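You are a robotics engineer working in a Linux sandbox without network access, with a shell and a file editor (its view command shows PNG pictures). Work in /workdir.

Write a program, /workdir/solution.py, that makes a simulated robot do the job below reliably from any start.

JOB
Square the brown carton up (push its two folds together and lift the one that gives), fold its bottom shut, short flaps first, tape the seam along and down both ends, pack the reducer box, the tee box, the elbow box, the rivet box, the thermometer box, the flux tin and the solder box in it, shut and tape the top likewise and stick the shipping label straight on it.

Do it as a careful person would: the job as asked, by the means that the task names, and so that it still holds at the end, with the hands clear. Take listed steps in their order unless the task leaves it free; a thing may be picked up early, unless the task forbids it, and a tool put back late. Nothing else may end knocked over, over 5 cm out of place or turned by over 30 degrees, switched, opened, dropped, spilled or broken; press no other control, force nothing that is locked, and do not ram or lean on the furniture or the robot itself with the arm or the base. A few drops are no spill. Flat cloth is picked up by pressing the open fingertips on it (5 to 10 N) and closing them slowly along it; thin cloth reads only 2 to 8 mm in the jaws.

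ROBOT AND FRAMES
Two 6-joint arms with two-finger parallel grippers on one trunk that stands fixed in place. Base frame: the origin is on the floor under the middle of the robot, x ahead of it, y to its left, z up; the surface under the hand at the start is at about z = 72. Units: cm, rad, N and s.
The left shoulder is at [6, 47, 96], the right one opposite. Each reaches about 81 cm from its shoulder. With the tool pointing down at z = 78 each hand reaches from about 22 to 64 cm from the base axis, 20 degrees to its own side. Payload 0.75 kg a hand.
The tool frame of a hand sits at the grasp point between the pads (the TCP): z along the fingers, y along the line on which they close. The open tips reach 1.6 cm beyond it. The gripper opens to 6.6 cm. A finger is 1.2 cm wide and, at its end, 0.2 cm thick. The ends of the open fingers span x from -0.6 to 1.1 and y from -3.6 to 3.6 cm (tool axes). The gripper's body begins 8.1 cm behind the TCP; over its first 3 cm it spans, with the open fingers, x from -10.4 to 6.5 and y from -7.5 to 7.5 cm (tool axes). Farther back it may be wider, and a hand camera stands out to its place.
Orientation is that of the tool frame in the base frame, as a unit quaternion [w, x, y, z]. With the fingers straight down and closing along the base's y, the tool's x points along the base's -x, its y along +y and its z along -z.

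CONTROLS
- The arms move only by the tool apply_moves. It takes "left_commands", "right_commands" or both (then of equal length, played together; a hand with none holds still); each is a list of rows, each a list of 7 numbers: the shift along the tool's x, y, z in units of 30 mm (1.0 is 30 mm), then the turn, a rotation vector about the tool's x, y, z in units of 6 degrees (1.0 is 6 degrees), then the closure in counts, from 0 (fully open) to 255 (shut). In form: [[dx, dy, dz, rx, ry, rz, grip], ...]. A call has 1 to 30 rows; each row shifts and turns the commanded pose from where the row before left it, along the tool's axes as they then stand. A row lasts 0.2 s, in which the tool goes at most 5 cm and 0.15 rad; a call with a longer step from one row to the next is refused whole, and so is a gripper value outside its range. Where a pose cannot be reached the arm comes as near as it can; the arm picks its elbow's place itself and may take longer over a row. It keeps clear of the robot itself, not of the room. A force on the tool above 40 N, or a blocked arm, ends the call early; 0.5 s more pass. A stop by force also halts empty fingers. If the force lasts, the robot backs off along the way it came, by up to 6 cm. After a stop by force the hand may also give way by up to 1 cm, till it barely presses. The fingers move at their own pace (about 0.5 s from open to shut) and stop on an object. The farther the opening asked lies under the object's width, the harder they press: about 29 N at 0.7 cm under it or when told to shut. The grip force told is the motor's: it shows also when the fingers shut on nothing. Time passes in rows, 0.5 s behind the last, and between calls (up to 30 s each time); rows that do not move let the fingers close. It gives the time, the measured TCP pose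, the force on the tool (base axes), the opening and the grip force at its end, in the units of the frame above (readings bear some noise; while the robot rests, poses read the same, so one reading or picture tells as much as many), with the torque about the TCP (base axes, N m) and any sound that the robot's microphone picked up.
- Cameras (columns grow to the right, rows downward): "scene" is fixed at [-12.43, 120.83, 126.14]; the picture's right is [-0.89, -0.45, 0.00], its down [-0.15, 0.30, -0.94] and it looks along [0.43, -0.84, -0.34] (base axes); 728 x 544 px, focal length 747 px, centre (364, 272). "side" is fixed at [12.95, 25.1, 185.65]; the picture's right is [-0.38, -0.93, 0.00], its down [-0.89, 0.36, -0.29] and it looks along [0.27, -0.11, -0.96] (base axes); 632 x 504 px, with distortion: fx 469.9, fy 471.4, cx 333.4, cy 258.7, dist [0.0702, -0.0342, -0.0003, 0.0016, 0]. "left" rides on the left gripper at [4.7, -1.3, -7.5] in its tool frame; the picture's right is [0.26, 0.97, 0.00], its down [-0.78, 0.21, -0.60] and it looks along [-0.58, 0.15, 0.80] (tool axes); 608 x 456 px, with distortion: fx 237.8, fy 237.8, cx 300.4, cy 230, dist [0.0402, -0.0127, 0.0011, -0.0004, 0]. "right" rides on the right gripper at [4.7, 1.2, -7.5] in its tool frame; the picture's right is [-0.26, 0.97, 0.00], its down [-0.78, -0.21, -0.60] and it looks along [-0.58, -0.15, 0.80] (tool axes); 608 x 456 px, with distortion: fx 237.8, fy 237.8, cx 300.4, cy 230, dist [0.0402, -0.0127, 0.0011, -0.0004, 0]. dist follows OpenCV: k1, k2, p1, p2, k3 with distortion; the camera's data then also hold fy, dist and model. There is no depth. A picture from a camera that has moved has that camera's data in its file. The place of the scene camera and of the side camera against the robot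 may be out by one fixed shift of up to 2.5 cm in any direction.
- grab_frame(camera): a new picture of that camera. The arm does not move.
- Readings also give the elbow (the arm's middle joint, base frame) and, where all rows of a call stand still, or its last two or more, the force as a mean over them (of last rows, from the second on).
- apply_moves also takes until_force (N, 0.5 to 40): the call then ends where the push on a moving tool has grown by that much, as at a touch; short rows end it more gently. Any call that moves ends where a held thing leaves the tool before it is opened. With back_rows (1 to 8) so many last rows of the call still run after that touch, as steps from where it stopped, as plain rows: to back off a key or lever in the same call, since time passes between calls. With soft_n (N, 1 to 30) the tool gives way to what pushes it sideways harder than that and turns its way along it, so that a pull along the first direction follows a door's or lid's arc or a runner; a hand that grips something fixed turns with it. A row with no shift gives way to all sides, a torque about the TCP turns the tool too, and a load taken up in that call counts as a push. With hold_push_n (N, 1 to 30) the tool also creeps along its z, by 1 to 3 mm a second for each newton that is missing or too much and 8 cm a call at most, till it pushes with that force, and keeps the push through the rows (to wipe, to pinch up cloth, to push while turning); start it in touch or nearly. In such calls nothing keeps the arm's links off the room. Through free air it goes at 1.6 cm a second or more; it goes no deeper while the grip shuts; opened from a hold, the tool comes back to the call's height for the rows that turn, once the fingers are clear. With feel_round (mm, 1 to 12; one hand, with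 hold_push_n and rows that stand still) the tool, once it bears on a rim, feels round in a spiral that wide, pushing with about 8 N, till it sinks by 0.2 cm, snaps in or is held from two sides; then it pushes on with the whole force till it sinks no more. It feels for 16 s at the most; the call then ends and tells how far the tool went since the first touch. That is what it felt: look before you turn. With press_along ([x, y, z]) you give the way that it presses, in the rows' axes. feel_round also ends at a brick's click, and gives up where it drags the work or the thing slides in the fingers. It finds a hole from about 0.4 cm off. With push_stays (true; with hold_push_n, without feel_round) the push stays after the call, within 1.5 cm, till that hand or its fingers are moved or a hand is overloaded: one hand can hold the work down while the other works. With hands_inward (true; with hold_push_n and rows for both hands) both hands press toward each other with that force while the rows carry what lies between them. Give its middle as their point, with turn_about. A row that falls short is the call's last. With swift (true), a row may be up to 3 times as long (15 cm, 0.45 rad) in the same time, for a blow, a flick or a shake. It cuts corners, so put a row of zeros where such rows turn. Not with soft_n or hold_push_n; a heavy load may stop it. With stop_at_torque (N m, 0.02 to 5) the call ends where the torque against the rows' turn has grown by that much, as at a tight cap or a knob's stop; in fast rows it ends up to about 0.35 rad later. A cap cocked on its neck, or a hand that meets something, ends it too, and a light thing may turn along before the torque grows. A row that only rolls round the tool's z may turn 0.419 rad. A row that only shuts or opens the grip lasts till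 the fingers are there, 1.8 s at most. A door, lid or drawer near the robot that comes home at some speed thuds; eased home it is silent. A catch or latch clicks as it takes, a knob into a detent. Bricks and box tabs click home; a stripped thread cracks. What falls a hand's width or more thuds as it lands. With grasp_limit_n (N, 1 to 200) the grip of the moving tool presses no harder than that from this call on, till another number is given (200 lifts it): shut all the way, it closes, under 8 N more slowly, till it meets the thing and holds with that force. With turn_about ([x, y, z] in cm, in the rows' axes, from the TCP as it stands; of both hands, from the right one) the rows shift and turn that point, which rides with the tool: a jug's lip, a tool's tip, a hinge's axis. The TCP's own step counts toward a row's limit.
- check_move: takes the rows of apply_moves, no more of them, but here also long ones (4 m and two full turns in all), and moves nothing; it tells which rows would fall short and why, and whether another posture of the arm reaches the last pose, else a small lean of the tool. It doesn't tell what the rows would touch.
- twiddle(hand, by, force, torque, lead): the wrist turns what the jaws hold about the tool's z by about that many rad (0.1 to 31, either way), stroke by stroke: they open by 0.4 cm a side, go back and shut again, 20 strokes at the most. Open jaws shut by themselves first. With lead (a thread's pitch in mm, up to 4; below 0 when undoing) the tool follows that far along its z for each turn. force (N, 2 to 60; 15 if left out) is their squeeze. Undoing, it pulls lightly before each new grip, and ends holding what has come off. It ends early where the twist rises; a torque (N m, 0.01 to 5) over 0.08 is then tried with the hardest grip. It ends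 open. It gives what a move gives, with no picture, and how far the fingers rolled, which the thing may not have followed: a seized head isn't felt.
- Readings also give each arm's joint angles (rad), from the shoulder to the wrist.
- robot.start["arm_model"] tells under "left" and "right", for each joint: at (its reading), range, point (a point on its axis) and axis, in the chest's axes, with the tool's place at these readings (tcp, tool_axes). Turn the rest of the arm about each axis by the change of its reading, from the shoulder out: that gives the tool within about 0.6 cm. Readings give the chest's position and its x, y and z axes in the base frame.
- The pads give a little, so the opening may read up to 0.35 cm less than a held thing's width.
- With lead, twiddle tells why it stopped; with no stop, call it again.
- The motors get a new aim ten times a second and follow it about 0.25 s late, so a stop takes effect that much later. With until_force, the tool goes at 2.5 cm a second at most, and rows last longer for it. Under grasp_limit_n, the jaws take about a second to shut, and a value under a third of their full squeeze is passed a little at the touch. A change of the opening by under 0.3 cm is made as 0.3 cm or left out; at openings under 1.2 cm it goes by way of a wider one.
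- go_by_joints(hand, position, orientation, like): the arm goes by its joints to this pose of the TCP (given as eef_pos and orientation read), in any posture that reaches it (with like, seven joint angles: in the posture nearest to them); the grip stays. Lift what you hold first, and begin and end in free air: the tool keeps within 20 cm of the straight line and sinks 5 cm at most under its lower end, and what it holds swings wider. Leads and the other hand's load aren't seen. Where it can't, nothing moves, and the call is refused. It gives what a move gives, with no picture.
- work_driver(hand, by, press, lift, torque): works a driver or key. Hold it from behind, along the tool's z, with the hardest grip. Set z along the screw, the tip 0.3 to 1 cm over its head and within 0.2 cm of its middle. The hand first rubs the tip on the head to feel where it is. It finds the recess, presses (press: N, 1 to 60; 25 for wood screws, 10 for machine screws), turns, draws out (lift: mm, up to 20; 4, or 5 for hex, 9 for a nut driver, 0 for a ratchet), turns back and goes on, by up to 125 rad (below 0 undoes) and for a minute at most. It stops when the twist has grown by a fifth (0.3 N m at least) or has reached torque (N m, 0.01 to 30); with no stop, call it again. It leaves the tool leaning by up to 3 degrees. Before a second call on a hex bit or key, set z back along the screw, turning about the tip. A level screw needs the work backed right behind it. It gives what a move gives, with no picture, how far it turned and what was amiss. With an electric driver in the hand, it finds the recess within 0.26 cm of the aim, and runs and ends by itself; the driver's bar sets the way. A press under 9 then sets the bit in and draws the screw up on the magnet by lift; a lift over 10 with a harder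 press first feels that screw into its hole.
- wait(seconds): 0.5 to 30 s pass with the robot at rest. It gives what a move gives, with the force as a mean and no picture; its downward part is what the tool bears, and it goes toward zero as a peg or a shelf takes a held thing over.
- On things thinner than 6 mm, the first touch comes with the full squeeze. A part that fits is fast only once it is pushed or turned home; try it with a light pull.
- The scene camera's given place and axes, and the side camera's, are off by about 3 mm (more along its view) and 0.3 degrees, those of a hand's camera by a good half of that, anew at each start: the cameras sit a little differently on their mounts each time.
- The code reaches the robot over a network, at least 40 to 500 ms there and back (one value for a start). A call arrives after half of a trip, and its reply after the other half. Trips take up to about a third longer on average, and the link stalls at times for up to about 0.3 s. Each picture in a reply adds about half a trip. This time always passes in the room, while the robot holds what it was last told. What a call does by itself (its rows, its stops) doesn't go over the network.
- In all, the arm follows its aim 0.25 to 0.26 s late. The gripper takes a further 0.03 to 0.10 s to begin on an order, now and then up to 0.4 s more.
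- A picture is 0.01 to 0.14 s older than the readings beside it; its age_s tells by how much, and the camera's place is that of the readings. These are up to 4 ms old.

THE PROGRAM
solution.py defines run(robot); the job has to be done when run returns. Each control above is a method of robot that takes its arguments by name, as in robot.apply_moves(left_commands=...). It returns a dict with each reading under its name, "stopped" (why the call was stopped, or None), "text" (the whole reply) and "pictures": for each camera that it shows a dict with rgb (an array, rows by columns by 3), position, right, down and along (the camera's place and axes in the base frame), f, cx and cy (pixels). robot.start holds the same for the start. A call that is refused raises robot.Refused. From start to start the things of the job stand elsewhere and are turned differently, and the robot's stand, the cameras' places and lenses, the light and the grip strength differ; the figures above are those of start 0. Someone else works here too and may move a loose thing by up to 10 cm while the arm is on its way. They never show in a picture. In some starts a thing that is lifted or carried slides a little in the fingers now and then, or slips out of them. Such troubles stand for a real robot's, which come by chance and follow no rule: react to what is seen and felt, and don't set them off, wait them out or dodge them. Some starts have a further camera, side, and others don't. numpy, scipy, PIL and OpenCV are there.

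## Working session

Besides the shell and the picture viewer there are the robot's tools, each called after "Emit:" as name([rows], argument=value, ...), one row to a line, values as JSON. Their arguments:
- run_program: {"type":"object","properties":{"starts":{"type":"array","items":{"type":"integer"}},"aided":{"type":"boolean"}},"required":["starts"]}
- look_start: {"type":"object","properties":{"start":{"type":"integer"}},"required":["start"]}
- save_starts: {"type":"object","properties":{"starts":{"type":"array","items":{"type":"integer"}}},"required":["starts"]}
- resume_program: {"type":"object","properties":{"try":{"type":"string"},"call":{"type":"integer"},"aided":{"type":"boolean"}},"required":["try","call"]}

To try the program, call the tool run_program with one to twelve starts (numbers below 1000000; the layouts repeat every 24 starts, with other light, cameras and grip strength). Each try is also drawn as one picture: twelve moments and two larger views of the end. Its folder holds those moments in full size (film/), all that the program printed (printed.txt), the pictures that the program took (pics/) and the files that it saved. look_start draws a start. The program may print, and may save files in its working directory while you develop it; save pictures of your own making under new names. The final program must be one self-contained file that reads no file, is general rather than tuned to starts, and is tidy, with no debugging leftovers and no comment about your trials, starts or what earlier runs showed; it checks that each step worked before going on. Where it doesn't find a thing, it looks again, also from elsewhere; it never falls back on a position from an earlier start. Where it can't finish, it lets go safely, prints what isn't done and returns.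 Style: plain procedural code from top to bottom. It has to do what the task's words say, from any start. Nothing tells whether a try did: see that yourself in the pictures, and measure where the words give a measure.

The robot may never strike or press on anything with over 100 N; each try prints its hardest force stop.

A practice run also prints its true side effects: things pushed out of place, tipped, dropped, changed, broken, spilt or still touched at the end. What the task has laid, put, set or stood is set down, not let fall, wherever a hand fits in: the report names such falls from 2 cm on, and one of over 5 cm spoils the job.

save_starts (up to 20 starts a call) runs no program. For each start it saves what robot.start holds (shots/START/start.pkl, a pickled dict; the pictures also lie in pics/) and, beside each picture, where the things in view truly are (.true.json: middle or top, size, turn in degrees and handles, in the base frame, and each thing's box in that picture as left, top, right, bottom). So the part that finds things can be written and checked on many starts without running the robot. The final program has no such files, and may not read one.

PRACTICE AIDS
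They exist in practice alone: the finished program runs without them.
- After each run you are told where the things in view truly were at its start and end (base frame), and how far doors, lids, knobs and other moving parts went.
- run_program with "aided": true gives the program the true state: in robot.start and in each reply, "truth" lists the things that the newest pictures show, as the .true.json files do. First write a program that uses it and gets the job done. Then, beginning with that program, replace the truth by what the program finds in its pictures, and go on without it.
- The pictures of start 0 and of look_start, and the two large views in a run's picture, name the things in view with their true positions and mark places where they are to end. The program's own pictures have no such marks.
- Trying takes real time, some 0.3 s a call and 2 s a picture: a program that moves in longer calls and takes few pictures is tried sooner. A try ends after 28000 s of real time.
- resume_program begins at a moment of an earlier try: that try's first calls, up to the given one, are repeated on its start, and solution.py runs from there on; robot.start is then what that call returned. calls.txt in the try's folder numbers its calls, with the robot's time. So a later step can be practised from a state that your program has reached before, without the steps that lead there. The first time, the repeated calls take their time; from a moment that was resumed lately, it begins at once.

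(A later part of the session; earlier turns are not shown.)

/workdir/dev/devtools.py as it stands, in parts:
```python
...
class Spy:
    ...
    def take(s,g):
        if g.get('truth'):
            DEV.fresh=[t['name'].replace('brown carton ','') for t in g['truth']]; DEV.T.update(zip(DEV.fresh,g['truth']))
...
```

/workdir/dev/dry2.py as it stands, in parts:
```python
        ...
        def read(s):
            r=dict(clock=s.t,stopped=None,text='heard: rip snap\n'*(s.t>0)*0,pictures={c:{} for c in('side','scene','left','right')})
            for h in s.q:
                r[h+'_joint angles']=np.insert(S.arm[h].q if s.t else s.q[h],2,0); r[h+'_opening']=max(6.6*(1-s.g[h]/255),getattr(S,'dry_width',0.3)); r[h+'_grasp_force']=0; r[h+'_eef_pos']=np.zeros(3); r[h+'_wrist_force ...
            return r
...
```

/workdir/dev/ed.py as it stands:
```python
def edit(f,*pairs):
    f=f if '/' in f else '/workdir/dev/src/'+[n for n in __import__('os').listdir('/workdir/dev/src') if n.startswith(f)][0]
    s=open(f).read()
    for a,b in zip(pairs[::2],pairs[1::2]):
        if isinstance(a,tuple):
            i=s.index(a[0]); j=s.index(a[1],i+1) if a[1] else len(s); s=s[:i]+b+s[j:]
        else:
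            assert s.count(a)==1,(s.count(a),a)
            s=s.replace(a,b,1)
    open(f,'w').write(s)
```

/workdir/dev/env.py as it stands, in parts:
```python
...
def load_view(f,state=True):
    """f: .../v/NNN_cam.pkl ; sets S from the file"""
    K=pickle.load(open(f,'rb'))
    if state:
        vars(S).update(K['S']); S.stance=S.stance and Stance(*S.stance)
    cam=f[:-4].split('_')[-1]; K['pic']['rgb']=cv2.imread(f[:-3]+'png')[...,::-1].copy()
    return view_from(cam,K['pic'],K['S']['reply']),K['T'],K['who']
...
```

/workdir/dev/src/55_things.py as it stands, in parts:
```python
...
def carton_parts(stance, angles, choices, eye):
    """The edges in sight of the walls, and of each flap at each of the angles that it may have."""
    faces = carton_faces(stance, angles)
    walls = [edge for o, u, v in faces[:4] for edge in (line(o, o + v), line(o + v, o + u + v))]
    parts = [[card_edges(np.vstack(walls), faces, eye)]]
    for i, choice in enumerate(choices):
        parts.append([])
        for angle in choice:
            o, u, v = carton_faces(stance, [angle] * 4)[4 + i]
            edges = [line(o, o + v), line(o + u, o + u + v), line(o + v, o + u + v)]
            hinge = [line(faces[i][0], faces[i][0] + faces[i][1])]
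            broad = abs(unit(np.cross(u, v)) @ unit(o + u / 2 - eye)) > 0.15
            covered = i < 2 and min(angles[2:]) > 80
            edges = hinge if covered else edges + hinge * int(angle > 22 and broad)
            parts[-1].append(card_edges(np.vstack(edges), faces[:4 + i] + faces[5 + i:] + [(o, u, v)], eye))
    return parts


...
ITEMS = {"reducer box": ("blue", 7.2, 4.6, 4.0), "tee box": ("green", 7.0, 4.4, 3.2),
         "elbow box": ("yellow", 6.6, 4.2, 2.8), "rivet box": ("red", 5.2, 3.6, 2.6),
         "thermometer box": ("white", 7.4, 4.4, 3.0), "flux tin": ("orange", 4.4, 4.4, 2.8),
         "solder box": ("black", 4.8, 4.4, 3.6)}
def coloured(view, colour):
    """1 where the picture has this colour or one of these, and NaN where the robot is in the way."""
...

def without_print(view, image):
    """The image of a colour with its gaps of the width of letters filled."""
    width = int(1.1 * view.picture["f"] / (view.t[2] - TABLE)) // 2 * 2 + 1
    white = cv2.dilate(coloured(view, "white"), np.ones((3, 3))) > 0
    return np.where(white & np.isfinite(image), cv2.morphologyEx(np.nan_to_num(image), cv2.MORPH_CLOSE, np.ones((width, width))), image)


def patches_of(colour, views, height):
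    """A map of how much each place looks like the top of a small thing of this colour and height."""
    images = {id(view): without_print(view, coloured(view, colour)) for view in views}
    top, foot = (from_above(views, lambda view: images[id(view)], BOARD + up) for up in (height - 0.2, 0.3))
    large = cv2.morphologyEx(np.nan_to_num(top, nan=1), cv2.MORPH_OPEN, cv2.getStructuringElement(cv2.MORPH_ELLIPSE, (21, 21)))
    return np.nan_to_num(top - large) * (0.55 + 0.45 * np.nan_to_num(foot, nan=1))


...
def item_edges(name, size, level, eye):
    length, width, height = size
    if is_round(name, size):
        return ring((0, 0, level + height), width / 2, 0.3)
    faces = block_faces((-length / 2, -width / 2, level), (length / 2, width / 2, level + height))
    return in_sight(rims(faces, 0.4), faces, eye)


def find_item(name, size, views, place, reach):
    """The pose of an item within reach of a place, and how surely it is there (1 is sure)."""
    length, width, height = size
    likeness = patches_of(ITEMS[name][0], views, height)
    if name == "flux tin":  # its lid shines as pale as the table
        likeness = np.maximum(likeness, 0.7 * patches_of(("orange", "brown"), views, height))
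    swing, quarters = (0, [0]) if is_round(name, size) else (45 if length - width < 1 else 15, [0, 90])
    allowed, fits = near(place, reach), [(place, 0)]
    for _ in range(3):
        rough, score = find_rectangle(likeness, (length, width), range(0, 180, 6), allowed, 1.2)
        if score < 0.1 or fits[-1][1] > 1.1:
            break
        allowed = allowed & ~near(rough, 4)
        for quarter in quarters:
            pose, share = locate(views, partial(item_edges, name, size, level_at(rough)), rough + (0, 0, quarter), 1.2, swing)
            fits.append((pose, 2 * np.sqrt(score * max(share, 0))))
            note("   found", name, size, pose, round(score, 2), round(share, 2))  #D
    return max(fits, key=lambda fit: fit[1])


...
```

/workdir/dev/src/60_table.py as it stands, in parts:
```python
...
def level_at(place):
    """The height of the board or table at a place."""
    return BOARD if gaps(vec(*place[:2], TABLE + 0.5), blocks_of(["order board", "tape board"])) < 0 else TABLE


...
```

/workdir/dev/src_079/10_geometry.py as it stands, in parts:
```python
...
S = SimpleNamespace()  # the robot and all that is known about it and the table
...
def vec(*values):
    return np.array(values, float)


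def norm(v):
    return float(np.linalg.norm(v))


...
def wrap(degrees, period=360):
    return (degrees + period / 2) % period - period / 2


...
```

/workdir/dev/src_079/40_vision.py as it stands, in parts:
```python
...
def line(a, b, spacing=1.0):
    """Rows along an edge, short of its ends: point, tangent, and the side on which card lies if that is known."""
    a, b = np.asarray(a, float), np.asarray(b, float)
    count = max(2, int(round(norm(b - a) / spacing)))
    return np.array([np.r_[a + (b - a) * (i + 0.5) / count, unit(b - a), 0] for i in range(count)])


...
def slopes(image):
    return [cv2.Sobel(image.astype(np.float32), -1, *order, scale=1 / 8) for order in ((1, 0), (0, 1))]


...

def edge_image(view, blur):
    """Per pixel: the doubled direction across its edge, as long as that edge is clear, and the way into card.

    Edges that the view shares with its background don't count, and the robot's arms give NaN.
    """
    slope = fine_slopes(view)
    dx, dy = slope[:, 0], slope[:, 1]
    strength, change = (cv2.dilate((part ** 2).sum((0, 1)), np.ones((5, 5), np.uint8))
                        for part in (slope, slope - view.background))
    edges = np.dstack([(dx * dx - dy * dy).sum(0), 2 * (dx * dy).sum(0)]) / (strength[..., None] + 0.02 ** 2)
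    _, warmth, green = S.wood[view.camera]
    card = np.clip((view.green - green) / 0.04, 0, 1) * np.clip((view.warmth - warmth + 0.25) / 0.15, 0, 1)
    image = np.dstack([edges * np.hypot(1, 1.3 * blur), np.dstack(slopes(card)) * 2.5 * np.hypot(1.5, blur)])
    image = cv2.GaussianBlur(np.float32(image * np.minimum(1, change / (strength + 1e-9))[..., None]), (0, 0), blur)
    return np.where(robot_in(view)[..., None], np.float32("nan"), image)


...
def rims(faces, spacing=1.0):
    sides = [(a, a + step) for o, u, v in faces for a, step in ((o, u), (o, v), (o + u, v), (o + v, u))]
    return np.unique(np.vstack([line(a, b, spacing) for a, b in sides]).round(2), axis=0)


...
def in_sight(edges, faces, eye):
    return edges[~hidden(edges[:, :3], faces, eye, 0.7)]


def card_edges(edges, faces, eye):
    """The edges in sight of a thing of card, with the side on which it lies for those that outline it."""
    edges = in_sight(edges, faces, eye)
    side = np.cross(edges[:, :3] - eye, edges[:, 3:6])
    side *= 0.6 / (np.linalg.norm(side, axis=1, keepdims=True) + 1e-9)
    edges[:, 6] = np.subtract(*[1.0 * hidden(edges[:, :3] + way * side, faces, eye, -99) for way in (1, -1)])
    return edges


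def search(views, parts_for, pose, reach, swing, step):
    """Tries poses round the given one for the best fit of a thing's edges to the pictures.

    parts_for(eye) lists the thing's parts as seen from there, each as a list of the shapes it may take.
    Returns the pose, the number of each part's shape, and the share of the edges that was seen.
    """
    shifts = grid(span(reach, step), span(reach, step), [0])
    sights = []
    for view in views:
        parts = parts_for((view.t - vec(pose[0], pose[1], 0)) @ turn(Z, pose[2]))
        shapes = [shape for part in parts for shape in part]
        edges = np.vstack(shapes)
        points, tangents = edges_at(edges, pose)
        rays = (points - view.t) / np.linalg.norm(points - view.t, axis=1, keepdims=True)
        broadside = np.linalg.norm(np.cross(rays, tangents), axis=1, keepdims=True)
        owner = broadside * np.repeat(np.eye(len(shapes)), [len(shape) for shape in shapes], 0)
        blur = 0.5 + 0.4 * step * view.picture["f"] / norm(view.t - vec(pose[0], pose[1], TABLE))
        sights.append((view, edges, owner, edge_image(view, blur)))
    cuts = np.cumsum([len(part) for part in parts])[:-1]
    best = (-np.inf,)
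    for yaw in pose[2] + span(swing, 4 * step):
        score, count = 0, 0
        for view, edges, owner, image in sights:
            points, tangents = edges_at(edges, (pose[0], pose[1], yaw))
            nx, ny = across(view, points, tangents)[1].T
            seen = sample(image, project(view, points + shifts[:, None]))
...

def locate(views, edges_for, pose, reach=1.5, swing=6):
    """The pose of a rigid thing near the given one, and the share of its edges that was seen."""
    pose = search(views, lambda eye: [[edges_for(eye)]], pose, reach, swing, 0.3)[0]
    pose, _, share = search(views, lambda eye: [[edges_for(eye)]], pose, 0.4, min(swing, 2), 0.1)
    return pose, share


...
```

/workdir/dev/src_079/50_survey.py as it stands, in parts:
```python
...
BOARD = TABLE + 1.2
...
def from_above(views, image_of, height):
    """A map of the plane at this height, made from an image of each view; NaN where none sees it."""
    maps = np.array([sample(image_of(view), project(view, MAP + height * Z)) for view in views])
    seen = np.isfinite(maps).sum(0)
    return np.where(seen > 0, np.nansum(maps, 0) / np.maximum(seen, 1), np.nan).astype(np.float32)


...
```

View /tmp/m.png

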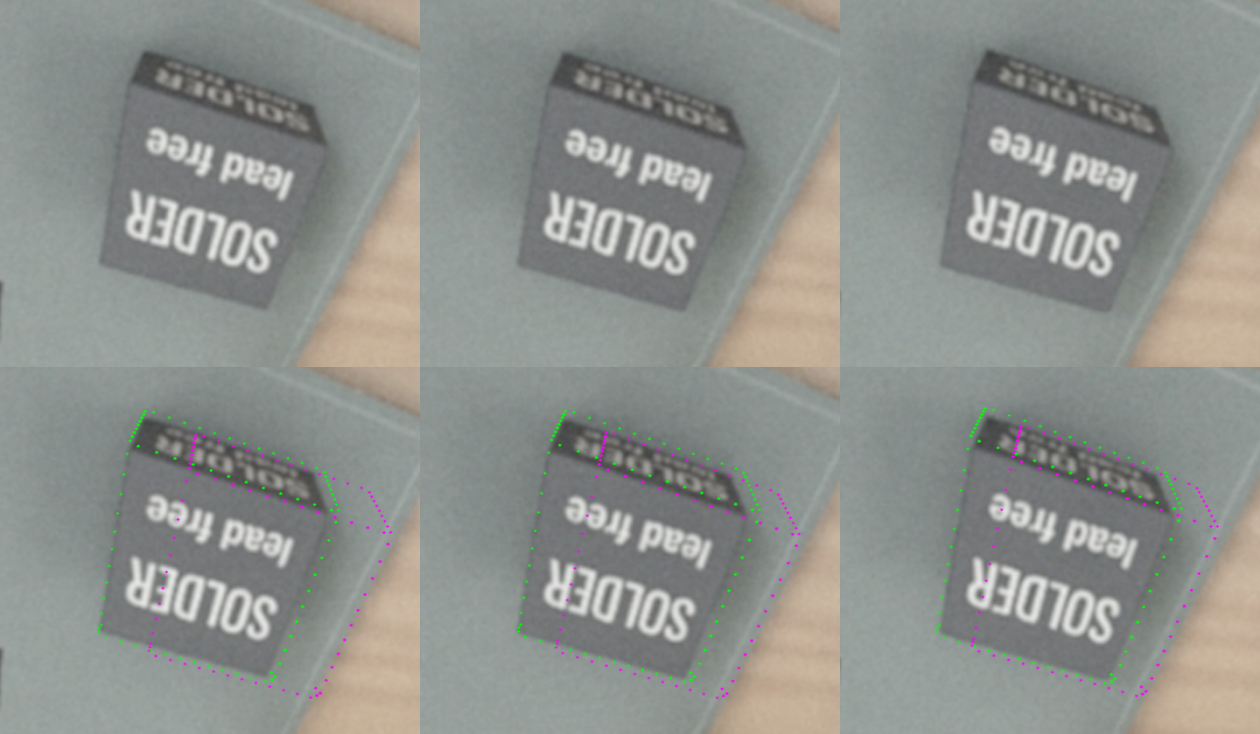

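```bash
cd /workdir/dev; cat src/50_survey.py; cat src/60_table.py
```

```text
# ---------------------------------------------------------------- surveying the table

BOARD = TABLE + 1.2
FLAT_THINGS = {"carton": (41, 27.1), "order board": (21, 32), "tape board": (27, 34)}
CAMERA_ERROR = np.repeat([0.005, 1.2], 3)  # turn and shift of a camera on its mount
HAND_ERROR = np.r_[np.repeat([0.003, 0.15], 3), 0.0025, 0.0025, 0.0015, [0.04] * 3]  # ... and of the tool
MAP = grid(np.arange(5, 90, 0.5), np.arange(-75, 85, 0.5), [0]).reshape(170, 320, 3)


def from_above(views, image_of, height):
    """A map of the plane at this height, made from an image of each view; NaN where none sees it."""
    maps = np.array([sample(image_of(view), project(view, MAP + height * Z)) for view in views])
    seen = np.isfinite(maps).sum(0)
    return np.where(seen > 0, np.nansum(maps, 0) / np.maximum(seen, 1), np.nan).astype(np.float32)


def find_rectangle(likeness, size, yaws, allowed=True, rim=1.5):
    """Pose and score of the rectangle that is most alike within and least alike just outside."""
    cells = span(np.hypot(*size) / 2 + rim, 0.5)
    offsets = grid(cells, cells, [0]).reshape(len(cells), len(cells), 3)
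    best = (None, -np.inf)
    for yaw in yaws:
        gap = (np.abs(offsets @ turn(Z, yaw))[..., :2] - vec(*size) / 2).max(-1)
        inside, outside = (gap < 0) & (gap > -2 * rim), (gap >= 0) & (gap < rim)
        kernel = (inside / inside.sum() - outside / outside.sum()).astype(np.float32)
        score = np.where(allowed, cv2.filter2D(np.nan_to_num(likeness), -1, kernel), -np.inf)
        cell = np.unravel_index(score.argmax(), score.shape)
        if score[cell] > best[1]:
            best = (vec(*MAP[cell][:2], yaw), float(score[cell]))
    return best


def greenness(view):
    """An image in which card and boards stand out from the wooden table, whatever the light."""
    return np.where(view.dark, np.nan, view.green).astype(np.float32)


def find_flat_things(views):
    """Rough poses of the flat carton, of the board left of it and of the board right of it."""
    green = from_above(views, greenness, BOARD)
    warmth = from_above(views, lambda view: view.warmth, BOARD)
    middle = gap_to_block(MAP[..., :2], (30, -50), (70, 50)) < 0
    wood = np.nanpercentile(green[middle], 20)
    warm = np.nanpercentile(warmth[middle], 75)
    card = np.clip((green - wood) / 0.06, 0, 1) * (warmth > 0.55 * warm)
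    board = np.clip((green - wood) / 0.08, 0, 1) * (warmth < 0.4 * warm) + 0.5 * (warmth < 0.4 * warm)
    things = {}
    for name, likeness, yaws, left, right in (("carton", card, range(-150, -30, 3), 25, -25),
                                              ("order board", board / 1.5, range(0, 180, 3), 65, 20),
                                              ("tape board", board / 1.5, range(-130, -50, 3), -15, -60)):
        allowed = gap_to_block(MAP[..., :2], (25, right), (65, left)) < 0
        things[name], score = find_rectangle(likeness, FLAT_THINGS[name], yaws, allowed)
        note("   found", name, things[name], round(score, 2))  #D
        check(score > 0.2, f"the {name} is not to be seen")
    return things


def flat_outline(name, pose, eye):
    """Edges, running anticlockwise, at which a flat thing meets the table as seen from the eye."""
    long, wide = vec(*FLAT_THINGS[name]) / 2
    if name == "carton":
        sides = [((long, -4.5), (long, 4.5), [(0, 0.6), (0, 1.3)]), ((-long, 4.5), (-long, -4.5), [(0, 0), (0, 0.7)])]
        for a, b, rims in ((-19.5, -12, [(0, 0), (0, 0.35), (-0.35, 0.85)]), (-12, -4, [(0, 0), (0, 0.35), (-0.35, 1.15)]),
                           (-3, 3, [(0, 0), (0, 1.35)]), (4, 19.5, [(-0.35, 0.3), (0, 1), (0, 1.35)])):
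            sides += [((a, -wide), (b, -wide), rims), ((b, wide), (a, wide), rims)]
    else:
        corners = [(long, wide), (-long, wide), (-long, -wide), (long, -wide)]
        sides = [(a, b, [(0, 0), (0, BOARD - TABLE)]) for a, b in zip(corners, corners[1:] + corners[:1])]
    eye = (eye - vec(pose[0], pose[1], TABLE)) @ turn(Z, pose[2])
    edges = []
    for a, b, rims in sides:
        a, b = vec(*a, 0), vec(*b, 0)
        outward = unit(np.cross(b - a, Z))
        out, up = max(rims, key=lambda rim: (rim[0] - (eye - a) @ outward) / (eye[2] - rim[1]))
        shift = out * outward + (TABLE + up) * Z
        edges.append(line(a + shift, b + shift, 0.8))
    return np.vstack(edges)


def flat_edges(things, outlines):
    parts = [edges_at(outline, pose) for outline, pose in zip(outlines, things)]
    return np.vstack([part[0] for part in parts]), np.vstack([part[1] for part in parts])


def aim_view(view, things):
    """Turns a hand camera's pose till the outlines of the flat things fall on their images."""
    outlines = [flat_outline(name, pose, view.t) for name, pose in zip(FLAT_THINGS, things)]
    points, tangents = flat_edges(things, outlines)
    near = (points - view.t) @ view.R[:, 2] > 0.5 * np.linalg.norm(points - view.t, axis=1)
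    points, tangents = points[near][::2], tangents[near][::2]
    normals = across(view, points, tangents)[1]
    image = cv2.GaussianBlur(greenness(view), (7, 7), 1.7)
    turns = view.R @ rotation(np.radians(grid(span(9, 1), span(9, 1), span(9, 1.5))))
    pixels = project(view, points, (turns, view.t))
    steps = sample(image, pixels - 5 * normals) - sample(image, pixels + 5 * normals)
    view.R = turns[np.nansum(np.clip(steps, -0.05, 0.05), 1).argmax()]


def match_outlines(view, things, window):
    """Finds the flat things' edges within so many pixels; returns a function for the misfit of other poses."""
    outlines = [flat_outline(name, pose, view.t) for name, pose in zip(FLAT_THINGS, things)]
    pixels, normals = across(view, *flat_edges(things, outlines))
    offsets = span(window + 3, 0.5)
    profiles = sample(greenness(view), pixels[:, None] + offsets[:, None] * normals[:, None])
    steps = np.lib.stride_tricks.sliding_window_view(profiles, 13, 1) @ np.r_[[1] * 6, 0, [-1] * 6] / 6
    best = np.nan_to_num(steps).argmax(1)
    found = np.isfinite(steps).all(1) & (steps.max(1) > 0.025) & (best > 0) & (best < steps.shape[1] - 1)
    peak = np.maximum(steps - 0.7 * steps.max(1, keepdims=True), 0) * (np.abs(np.arange(steps.shape[1]) - best[:, None]) < 5)
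    targets = pixels[found] + (peak[found] @ offsets[6:-6] / peak[found].sum(1))[:, None] * normals[found]

    def misfit(pose, others):
        points = flat_edges(others, outlines)[0][found]
        return ((project(view, points, pose) - targets) * normals[found]).sum(1)
    return misfit


def fit_view(view, things):
    """Fits one camera's pose to the outlines; returns the misfit function of the edges it has found."""
    R, t = view.R, view.t
    x = np.zeros(6)
    for window in (10, 7, 5):
        misfit = match_outlines(view, things, window)
        x = least_squares(lambda x: misfit((R @ rotation(x[:3]), t + x[3:]), things),
                          x, 0, np.repeat([0.05, 1.5], 3), window / 4)
        view.R, view.t = R @ rotation(x[:3]), t + x[3:]
    return misfit


def fit_table(views, things, misfits, scales):
    """Fits the errors of cameras and joints, and the poses of the flat things, to all views at once.

    Each picture gets a little play in the joints, and each camera an allowance for the blur of its edges.
    """
    cameras = sorted({view.camera for view in views})
    sigmas = [HAND_ERROR if camera in HANDS else CAMERA_ERROR for camera in cameras]
    sigmas += [np.tile([3, 3, 5], 3), np.full(len(cameras), 1.0), np.full(6 * len(views), 0.003)]
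    cuts = np.cumsum([len(sigma) for sigma in sigmas])[:-1]
    middle = np.r_[np.zeros(cuts[-3]), things.ravel(), np.zeros(len(cameras) + 6 * len(views))]
    x = np.concatenate([S.errors[camera] for camera in cameras] + [middle[cuts[-3]:]])

    def unpack(x):
        *errors, others, blur, play = np.split(x, cuts)
        errors = dict(zip(cameras, errors))
        poses = [camera_pose(view, errors[view.camera], slack) for view, slack in zip(views, play.reshape(-1, 6))]
        return errors, others.reshape(3, 3), dict(zip(cameras, blur)), poses

    def residuals(x):
        _, others, blur, poses = unpack(x)
        return np.concatenate([misfit(pose, others) + blur[view.camera]
                               for view, misfit, pose in zip(views, misfits, poses)])

    for scale in scales:
        x = least_squares(residuals, x, middle, np.concatenate(sigmas), scale, 1)
    errors, things, _, poses = unpack(x)
    S.errors.update(errors)
    for view, pose in zip(views, poses):
        view.R, view.t = pose
    return things, float(np.median(np.abs(residuals(x))))


def table_colours(views, things):
    """The colours in which these views show the bare table round the carton, and the rims of the boards."""
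    gaps = [gap_to_block(((MAP - vec(x, y, 0)) @ turn(Z, yaw))[..., :2], -vec(*size) / 2, vec(*size) / 2)
            for (x, y, yaw), size in zip(things, FLAT_THINGS.values())]
    bare = MAP[(np.min(gaps, 0) > 2) & (gaps[0] < 8) & (MAP[..., 0] > 28)] + TABLE * Z
    boards = MAP[np.abs(np.min(gaps[1:], 0) + 1.2) < 0.5] + BOARD * Z
    medians = []
    for points in (bare, boards):
        colours = np.vstack([sample(np.dstack([view.light, view.warmth, greenness(view)]), project(view, points))
                             for view in views])
        medians.append(np.median(colours[np.isfinite(colours).all(1)], 0))
    return medians


def calibrate(overview, hand_views):
    """Finds the flat things, and from them how far the cameras and joints are off their readings."""
    things = np.array(list(find_flat_things(overview).values()))
    for window in (8, 5):
        things, _ = fit_table(overview, things, [match_outlines(view, things, window) for view in overview], (3, 1))
    for view in hand_views:
        aim_view(view, things)
    views = overview + hand_views
    misfits = [match_outlines(view, things, 4) for view in overview] + [fit_view(view, things) for view in hand_views]
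    things, misfit = fit_table(views, things, misfits, (30, 10, 4, 2))
    for window in (6, 4):
        things, misfit = fit_table(views, things, [match_outlines(view, things, window) for view in views], (1.5, 0.8))
    note("   calibrated", round(misfit, 2), things.ravel(), *[np.degrees(joint_offsets(h, S.errors[h])) for h in HANDS], S.errors[overview[0].camera][3:])  #D
    check(misfit < 1, "the pictures do not agree with each other")
    for camera in {view.camera for view in views}:
        S.wood[camera], S.board[camera] = table_colours([view for view in views if view.camera == camera], things)
    return dict(zip(FLAT_THINGS, things))


# ---------------------------------------------------------------- what stands where

DISC = ((5.35, 2.2), (4.2, 4.2), (2.2, 5.35))
GUN_PARTS = [(ROLL - vec(a, b, 2.9), ROLL + vec(a, b, 2.7)) for a, b in DISC] + [
    (HANDLE - vec(6.15, 1.1, 1.7), HANDLE + vec(6.15, 1.1, 1.7)), (vec(10, -6.3, -2.9), vec(15.4, -2.5, 2.7))]
LOOKOUTS = [((38, -14, 106), (42, -14), 0), ((28, -32, 102), (44, -18), 20), ((48, -22, 99), (43, -8), 60),
            ((33, -16, 97), (45, -30), -55), ((50, -38, 104), (43, -20), -90), ((42, -44, 100), (46, -40), 10)]


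def parts_of(name):
    """The blocks, in its own axes, that stand for a thing on the table."""
    if name == "tape gun":
        return [(low + GUN_LIES * Z, high + GUN_LIES * Z) for low, high in GUN_PARTS]
    if name == "label feeder":
        return [((-1.8, -6, TABLE), (8.6, 6, LABEL_LIES)), ((-5.7, -3.8, LABEL_LIES - 0.2), (0, 3.8, LABEL_LIES))]
    length, width, height = S.sizes[name]
    return [((-length / 2, -width / 2, TABLE), (length / 2, width / 2, BOARD + height))]


def blocks_of(names):
    return [(vec(*S.things[name][:2], 0), turn(Z, S.things[name][2]), low, high)
            for name in names if name in S.things for low, high in parts_of(name)]


def level_at(place):
    """The height of the board or table at a place."""
    return BOARD if gaps(vec(*place[:2], TABLE + 0.5), blocks_of(["order board", "tape board"])) < 0 else TABLE


def carton_blocks(pose, flaps):
    blocks = []
    for o, u, v in carton_faces(S.stance, flaps):
        axes = turn(Z, pose[2]) @ np.column_stack([unit(u), unit(v), unit(np.cross(u, v))])
        blocks.append((placed(o, pose), axes, (0, 0, -0.2), (norm(u), norm(v), 0.2)))
    return blocks


def surroundings(without=()):
    """Blocks for the table, the robot, what stands at the back of the table, and the loose things."""
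    fixed = [((0, -90, 0), (99, 90, TABLE)), ((-40, -65, 0), (17, 65, 83)), ((S.back, -25, 0), (99, 10, 77)),
             ((S.back + 4, -8, 0), (99, 75, 85)), ((S.back + 9, -8, 0), (99, 75, 98))]
    return [(0 * Z, np.eye(3), *block) for block in fixed] + blocks_of(set(S.things) - set(without))


def obstacles():
    return surroundings() + (carton_blocks(S.carton, S.flaps) if S.stance else [])


def lookout(hand, place, target, swing):
    """A pose from which a hand's camera sees a place on the table; all three are given for the right hand."""
    mirror = vec(1, MIRROR[hand], 1)
    p = mirror * place
    return Aim(p, frame(mirror * vec(*target, TABLE) - p - 7.5 * Z, heading(90 + swing * MIRROR[hand])) @ turn(Y, 12))


def park(hand):
    """Takes a hand up and aside, out of the way and out of the overview."""
    travel(hand, Aim(vec(30, -42 * MIRROR[hand], 103), leaning(20 * MIRROR[hand], 10)))


def overview():
    return [look(S.overview)]


def survey():
    """Looks at the table from several places, which calibrates arms and cameras, and finds the things."""
    hand_views, views = [], []
    for place, target, swing in LOOKOUTS:
        goals = {hand: postures(hand, *lookout(hand, place, target, swing)[:2])[0] for hand in HANDS}
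        play({hand: [Row(q, OPEN, np.zeros(6)) for q in joint_rows(hand, S.arm[hand].q, goals[hand])] for hand in HANDS})
        hand_views += [look(hand) for hand in HANDS]
        views = views or overview()
    views += overview()
    S.things = calibrate(views[1:], hand_views)
    views[0].R, views[0].t = views[1].R, views[1].t
    flat = placed(CORNERS * vec(22, 15, 1) + BOARD * Z, S.things["carton"])
    S.background = fine_slopes(views[1]) * (1 - silhouette(views[1], flat))
    for hand in HANDS:
        S.arm[hand].q = true_joints(hand)
    board = S.things["tape board"]
    gun = find_gun(views, board, 22)
    label = find_label(views, vec(*board[:2], board[2] + 90), 20, LABEL_LIES)
    check(gun is not None and label is not None, "the tape gun or the label is not to be seen")
    S.things.update({"tape gun": gun, "label feeder": label})
    for name in ITEMS:
        pose, certainty = find_item(name, S.sizes[name], views + hand_views[-4::2], S.things["order board"], 19)
        if certainty > 0.62:
            S.things[name], S.back = pose, max(S.back, pose[0] + 5)
    compare_things()  #D


def see_flat_things():
    """Finds the flat carton and the boards anew."""
    views = overview()
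    things = np.array(list(find_flat_things(views).values()))
    for window in (8, 5, 4):
        misfit = match_outlines(views[0], things, window)
        things = least_squares(lambda x: misfit(None, x.reshape(3, 3)), things.ravel(), things.ravel(),
                               np.tile([3, 3, 5], 3), window / 4).reshape(3, 3)
    S.things["carton"] = things[0]
    compare_things()  #D


def see_tube():
    """Finds the lying carton however far it has sprung back, and tells whether it stands square."""
    flat = S.things.pop("carton", None)
    pose = S.carton if flat is None else vec(*placed((-5, 0, 0), flat)[:2], flat[2] + 180)
    views = overview()
    fits = {fold: fit_carton(views, LYING._replace(fold=fold), pose, [55 * (fold > 80), 0, 0, 0], 15 if S.failures else 9)
            for fold in (2, 18, 32, 88)}
    fold = max(fits, key=lambda fold: fits[fold][2])
    note("   TUBE", fold, fits[fold][0], [round(fit[2], 2) for fit in fits.values()], true_carton(), truth_line())  #D
    S.carton, S.flaps, _ = fits[fold]
    S.stance = LYING if fold > 80 else None
    if not S.stance:
        S.things["carton"] = vec(*placed((-8.5, 0, 0), S.carton)[:2], S.carton[2] - 180)
        S.sizes["carton"] = *FLAT_THINGS["carton"], 17 * sin(fold - 2)
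    return fold > 80


def see_carton(*flaps):
    """Finds the carton anew; each flap is given by its angle or by the range in which it may be."""
    flaps = flaps or S.flaps
    S.view = look(S.overview)
    pose, angles, share = fit_carton([S.view], S.stance, S.carton, flaps)
    if share < 0.55 or norm((pose - S.carton) * vec(1, 1, 0.3)) > 2.6:
        wide = fit_carton([S.view], S.stance, S.carton, flaps, 11)
        pose, angles, share = wide if wide[2] > share + 0.03 else (pose, angles, share)
    compare_carton(pose, angles, share)  #D
    check(share > 0.25, "the carton is not where it should be")
    S.carton, S.flaps = pose, angles


def top_of(view, stance, pose):
    """How the carton looks from above: "open" and dark within, "taped" with a stripe along it, or "plain"."""
    height = stance.height + (HALF_WIDTH if stance.tilt else HALF_HEIGHT + FLAP * (stance == UPRIGHT))
    points = placed(grid(span(9, 0.5), span(5.5, 0.5) + FLAP / 2 * (stance == HALF_TURNED), [height]), pose)
    image = cv2.GaussianBlur(np.dstack([view.light, view.warmth]), (0, 0), 1.5)
    colours = sample(np.where(robot_in(view)[..., None], np.float32("nan"), image), project(view, points))
    colours = colours[np.isfinite(colours[:, 0])]
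    if len(colours) < 0.2 * len(points):
        return "hidden"
    dark, spread = S.wood[view.camera][0] - colours[:, 0].mean(), np.ptp(np.percentile(colours, (10, 90), 0), 0).sum()
    note("   top", tuple(stance)[:2], pose, "dark %.2f spread %.2f" % (dark, spread))  #D
    return "open" if dark > 0.15 else "taped" if spread > 0.13 else "plain"


def see_stance(choices):
    """Finds the carton after a turn. Its outline is much the same any way up, so the choices go by its top."""
    view = look(S.overview)
    fits = {top: fit_carton([view], stance, S.carton, flaps, 15 if S.failures else 9) for top, (stance, flaps) in choices.items()}
    top = max(fits, key=lambda top: fits[top][2] + (top_of(view, choices[top][0], fits[top][0]) == top))
    note("   STANCE", top, [round(fit[2], 2) for fit in fits.values()]); compare_carton(*fits[top])  #D
    check(fits[top][2] > 0.25, "the carton is not where it should be")
    S.stance, (S.carton, S.flaps, _) = choices[top][0], fits[top]


def confirm_carton(allowed=3):
    """Looks whether the carton still stands where the hands are about to take it."""
    before = S.carton
    see_carton()
    check(norm((S.carton - before) * vec(1, 1, 0.2)) < allowed, "the carton has moved")


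def footprint_gap(pose, length, width):
    """The distance from the boards of a rectangle on the table."""
    outline = block_points((-length / 2, -width / 2, TABLE + 0.5), (length / 2, width / 2, TABLE + 0.6))
    return gaps(placed(outline, pose), blocks_of(["order board", "tape board"])).min()


def free_spot(x, y, azimuth):
    """The place nearest to x, y at which the carton stands well clear of the boards."""
    def cost(pose):
        return norm((pose - (x, y, azimuth)) * vec(1.5, 1, 0)) + 4 * max(0, 2.5 - footprint_gap(pose, 25, 18))
    return min(grid(x + span(2, 1), y + span(10, 0.5), [azimuth]), key=cost)
```

```bash
cd /workdir/dev; cat > hoverbench.py <<'EOF'
import sys,os
os.environ['OMP_NUM_THREADS']='1'
exec(open('/workdir/dev/env.py').read())
cv2.setNumThreads(1)
def note(*a): pass
R={}
for d in sorted(glob.glob('/workdir/runs/0[789]*_start*')+glob.glob('/workdir/runs/1*_start*'))[::-1][int(sys.argv[1])::2]:
    out=[]
    for f in sorted(glob.glob(d+'/v/*_left.pkl')):
        K=pickle.load(open(f,'rb'))
        if not K['who'].startswith('hover'): continue
        v,T,who=load_view(f)
        if not hasattr(S,'sizes') or 'solder box' not in S.sizes or not getattr(S,'board',None): continue
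        left=[k for k in ITEMS if k in S.things]
        if not left or left[0] not in T: continue
        k=left[0]; t=T[k]
        p,c=find_item(k,S.sizes[k],[v],S.things[k],12)
        e=vec(*(p[:2]-t['centre'][:2]),0 if k=='flux tin' else wrap(p[2]-t['yaw'],180 if k!='solder box' else 90))
        out.append(f"{k[:3]} {c:.2f} {norm(e[:2]):.1f}"+('' if norm(e[:2])<0.9 and abs(e[2])<6 else f'!!{e[2]:.0f}'))
    if out: print(d[-11:],' | '.join(out),flush=True)
EOF
(timeout 500 python3 hoverbench.py 0 > /tmp/h0 & timeout 500 python3 hoverbench.py 1 > /tmp/h1; wait); cat /tmp/h0 /tmp/h1; cat /tmp/h0 /tmp/h1 > /tmp/h_old
```

```text
084_start34 red 1.55 0.2 | tee 1.65 0.3 | elb 1.52 0.4 | riv 1.72 0.1 | the 1.66 0.3 | flu 1.40 0.2 | sol 1.39 0.2
084_start28 red 1.40 0.1 | tee 1.51 0.3 | elb 1.58 0.2 | riv 1.48 0.1 | the 1.62 0.2 | flu 1.15 0.4 | sol 1.10 1.4!!0 | sol 1.11 1.1!!-1 | sol 1.14 0.9!!0
081_start30 red 1.50 0.4 | tee 1.74 0.3 | elb 1.58 0.3 | riv 1.62 0.5 | the 1.73 0.4 | flu 1.43 0.2 | sol 1.24 0.3
079_start40 red 1.59 0.3 | tee 1.62 0.0 | elb 1.61 0.1 | riv 1.63 0.2 | riv 1.56 0.2 | the 1.70 0.1 | flu 1.33 0.2 | sol 1.28 0.0 | sol 1.32 0.2
079_start31 red 1.58 0.7 | red 1.62 0.7 | red 1.62 0.9 | red 1.54 0.5
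/078_start7 red 1.72 0.5 | tee 1.70 0.7 | elb 1.66 0.3 | riv 1.71 0.6 | the 1.68 0.5 | flu 1.59 0.2 | sol 0.47 10.5!!-20 | sol 0.00 9.8!!-20 | sol 0.39 10.3!!-21
078_start16 red 1.53 0.3 | tee 1.58 0.4 | elb 1.49 0.3 | riv 1.69 0.3 | the 1.54 0.3 | flu 1.62 0.0 | sol 1.26 0.0
084_start33 red 1.50 0.4 | tee 1.57 0.4 | elb 1.43 0.3 | riv 1.56 0.2 | the 1.52 0.5 | flu 1.09 0.3 | sol 1.19 0.0
084_start25 red 1.49 0.3 | tee 1.67 0.2 | elb 1.55 0.5 | riv 1.82 0.3 | the 1.66 0.7 | flu 1.63 0.3 | sol 1.40 0.8
081_start24 red 1.66 0.5 | tee 1.67 0.5 | elb 1.61 0.2 | riv 1.72 0.5 | riv 1.66 0.5 | the 1.60 0.5 | flu 1.24 0.7 | sol 1.51 0.3
079_start35 red 1.72 0.5 | red 1.63 0.4 | red 1.72 0.4 | red 1.58 0.4
079_start27 red 1.41 0.2 | tee 1.67 0.2 | elb 1.59 0.1 | riv 1.55 0.3 | the 1.53 0.2 | flu 1.66 0.2 | sol 1.25 0.1
078_start20 red 1.66 0.6 | tee 1.62 0.5 | elb 1.60 0.6 | riv 1.85 0.4 | the 1.67 0.5 | flu 1.38 0.2 | flu 1.70 0.5 | sol 1.29 0.8 | sol 1.36 0.6
```

```bash
cd /workdir/dev; OMP_NUM_THREADS=1 timeout 280 python3 itembench.py survey > /tmp/s_old 2>&1 ; cat > /tmp/e.py <<'EOF'
exec(open('ed.py').read())
edit('40',
'''def edge_image(view, blur):
    """Per pixel: the doubled direction across its edge, as long as that edge is clear, and the way into card.
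''','''def card_in(view):
    _, warmth, green = S.wood[view.camera]
    return np.clip((view.green - green) / 0.04, 0, 1) * np.clip((view.warmth - warmth + 0.25) / 0.15, 0, 1)


def edge_image(view, blur, body):
    """Per pixel: the doubled direction across its edge, as long as that edge is clear, and the way into the body.
''',
'''    _, warmth, green = S.wood[view.camera]
    card = np.clip((view.green - green) / 0.04, 0, 1) * np.clip((view.warmth - warmth + 0.25) / 0.15, 0, 1)
    image = np.dstack([edges * np.hypot(1, 1.3 * blur), np.dstack(slopes(card))''',
'''    image = np.dstack([edges * np.hypot(1, 1.3 * blur), np.dstack(slopes(body))''',
'"""The edges in sight of a thing of card, with the side on which it lies for those that outline it."""','"""The edges in sight of a thing, with the side on which it lies for those that outline it."""',
'def card_edges(edges, faces, eye):','def sided_edges(edges, faces, eye):',
'and the side on which card lies if that is known','and the side on which the thing lies if that is known',
'def search(views, parts_for, pose, reach, swing, step):','def search(views, parts_for, pose, reach, swing, step, body_in=card_in):',
'''each as a list of the shapes it may take.
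''','''each as a list of the shapes it may take;
    body_in(view) is 1 where the picture has the thing's colour.
''',
'edge_image(view, blur)))','edge_image(view, blur, body_in(view))))',
'def locate(views, edges_for, pose, reach=1.5, swing=6):','def locate(views, edges_for, pose, reach=1.5, swing=6, body_in=card_in):',
'pose, reach, swing, 0.3)[0]','pose, reach, swing, 0.3, body_in)[0]',
'min(swing, 2), 0.1)','min(swing, 2), 0.1, body_in)',
)
edit('55',
'[[card_edges(np.vstack(walls)','[[sided_edges(np.vstack(walls)',
'append(card_edges(','append(sided_edges(',
'    return in_sight(rims(faces, 0.4), faces, eye)','    return sided_edges(rims(faces, 0.4), faces, eye)',
'''def without_print(view, image):
    """The image of a colour with its gaps of the width of letters filled."""
''','''def painted(view, colour):
    """The image of a colour with its gaps of the width of letters filled."""
    image = coloured(view, colour)
''',
'''    images = {id(view): without_print(view, coloured(view, colour)) for view in views}
    top, foot = (from_above(views, lambda view: images[id(view)], BOARD + up) for up in (height - 0.2, 0.3))
''','''    top, foot = (from_above(views, partial(painted, colour=colour), BOARD + up) for up in (height - 0.2, 0.3))
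''',
'''            pose, share = locate(views, partial(item_edges, name, size, level_at(rough)), rough + (0, 0, quarter), 1.2, swing)
''','''            pose, share = locate(views, partial(item_edges, name, size, level_at(rough)), rough + (0, 0, quarter), 1.2, swing,
                                 lambda view: 0.6 * np.nan_to_num(painted(view, ITEMS[name][0])))
''',
)
EOF
python3 /tmp/e.py; grep -n "card_edges\|without_print" src/*.py *.py; (timeout 280 python3 hoverbench.py 0 > /tmp/h0 & timeout 280 python3 hoverbench.py 1 > /tmp/h1; wait); cat /tmp/h0 /tmp/h1; cat /tmp/s_old
```

```text
084_start34 red 2.22 0.2 | tee 2.32 0.3 | elb 1.89 0.4 | riv 2.35 0.1 | the 2.26 0.3 | flu 1.40 0.2 | sol 1.81 0.2
084_start28 red 1.69 0.1 | tee 2.07 0.3 | elb 2.02 0.4 | riv 1.86 0.3 | the 2.20 0.2 | flu 1.15 0.4 | sol 1.58 0.4 | sol 1.58 0.3 | sol 1.62 0.3
081_start30 red 2.14 0.4 | tee 2.45 0.3 | elb 2.02 0.3 | riv 2.12 0.5 | the 2.44 0.4 | flu 1.43 0.2 | sol 1.64 0.3
079_start40 red 2.28 0.4 | tee 2.32 0.1 | elb 2.11 0.1 | riv 2.15 0.2 | riv 2.05 0.2 | the 2.34 0.1 | flu 1.33 0.2 | sol 1.79 0.2 | sol 1.96 0.2
079_start31 red 2.34 0.7 | red 2.34 0.7 | red 2.31 0.9 | red 2.22 0.5
/078_start7 red 2.42 0.5 | tee 2.34 0.7 | elb 2.19 0.3 | riv 2.34 0.6 | the 2.44 0.5 | flu 1.59 0.2 | sol 0.47 10.5!!-20 | sol 0.00 9.8!!-20 | sol 0.39 10.3!!-21
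078_start16 red 2.19 0.4 | tee 2.24 0.4 | elb 1.82 0.3 | riv 2.31 0.3 | the 2.01 0.3 | flu 1.62 0.0 | sol 1.80 0.0
084_start33 red 2.07 0.3 | tee 2.21 0.4 | elb 1.90 0.3 | riv 2.11 0.2 | the 2.11 0.4 | flu 1.09 0.3 | sol 1.71 0.3
084_start25 red 2.01 0.3 | tee 2.30 0.3 | elb 2.03 0.4 | riv 2.49 0.3 | the 2.27 0.7 | flu 1.63 0.3 | sol 1.84 0.8
081_start24 red 2.26 0.5 | tee 2.18 0.5 | elb 2.10 0.3 | riv 2.36 0.5 | riv 2.25 0.5 | the 2.29 0.5 | flu 1.24 0.7 | sol 1.89 0.3
079_start35 red 2.41 0.5 | red 2.31 0.4 | red 2.40 0.4 | red 2.07 0.2
079_start27 red 2.05 0.4 | tee 2.38 0.2 | elb 2.08 0.1 | riv 2.06 0.3 | the 2.15 0.2 | flu 1.66 0.2 | sol 1.71 0.1
078_start20 red 2.34 0.6 | tee 2.29 0.5 | elb 2.03 0.6 | riv 2.54 0.4 | the 2.18 0.5 | flu 1.38 0.2 | flu 1.70 0.5 | sol 1.73 0.8 | sol 1.82 0.4
084_start34 flu 1.38 sol 0.96
084_start33 flu 1.02 sol 0.88
084_start28 flu 1.51 sol 0.95
084_start25 flu 1.28 sol 0.88
083_start54 flu 1.46 sol 0.73
083_start30 flu 1.39 sol 0.88
083_start26 flu 1.48 sol 0.92
/083_start2 flu 1.50 sol 0.93
082_start23 flu 1.38 sol 0.93
081_start24 flu 1.24 sol 0.87
079_start40 flu 0.95 sol 0.99
079_start35 flu 1.26 sol 0.78
079_start31 flu 1.12 sol 1.06
079_start27 flu 1.48 sol 0.98
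/078_start7 flu 1.11 sol 0.85!!1.0,6
078_start20 flu 1.40 sol 0.89
078_start16 flu 1.02 sol 1.11
078_start11 flu 1.33 sol 0.87
/072_start5 flu 1.40 sol 1.01
/071_start8 flu 1.36 sol 0.95
070_start15 flu 1.45 sol 0.98
/066_start4 flu 1.39 sol 1.08
066_start22 flu 1.35 sol 0.96
```

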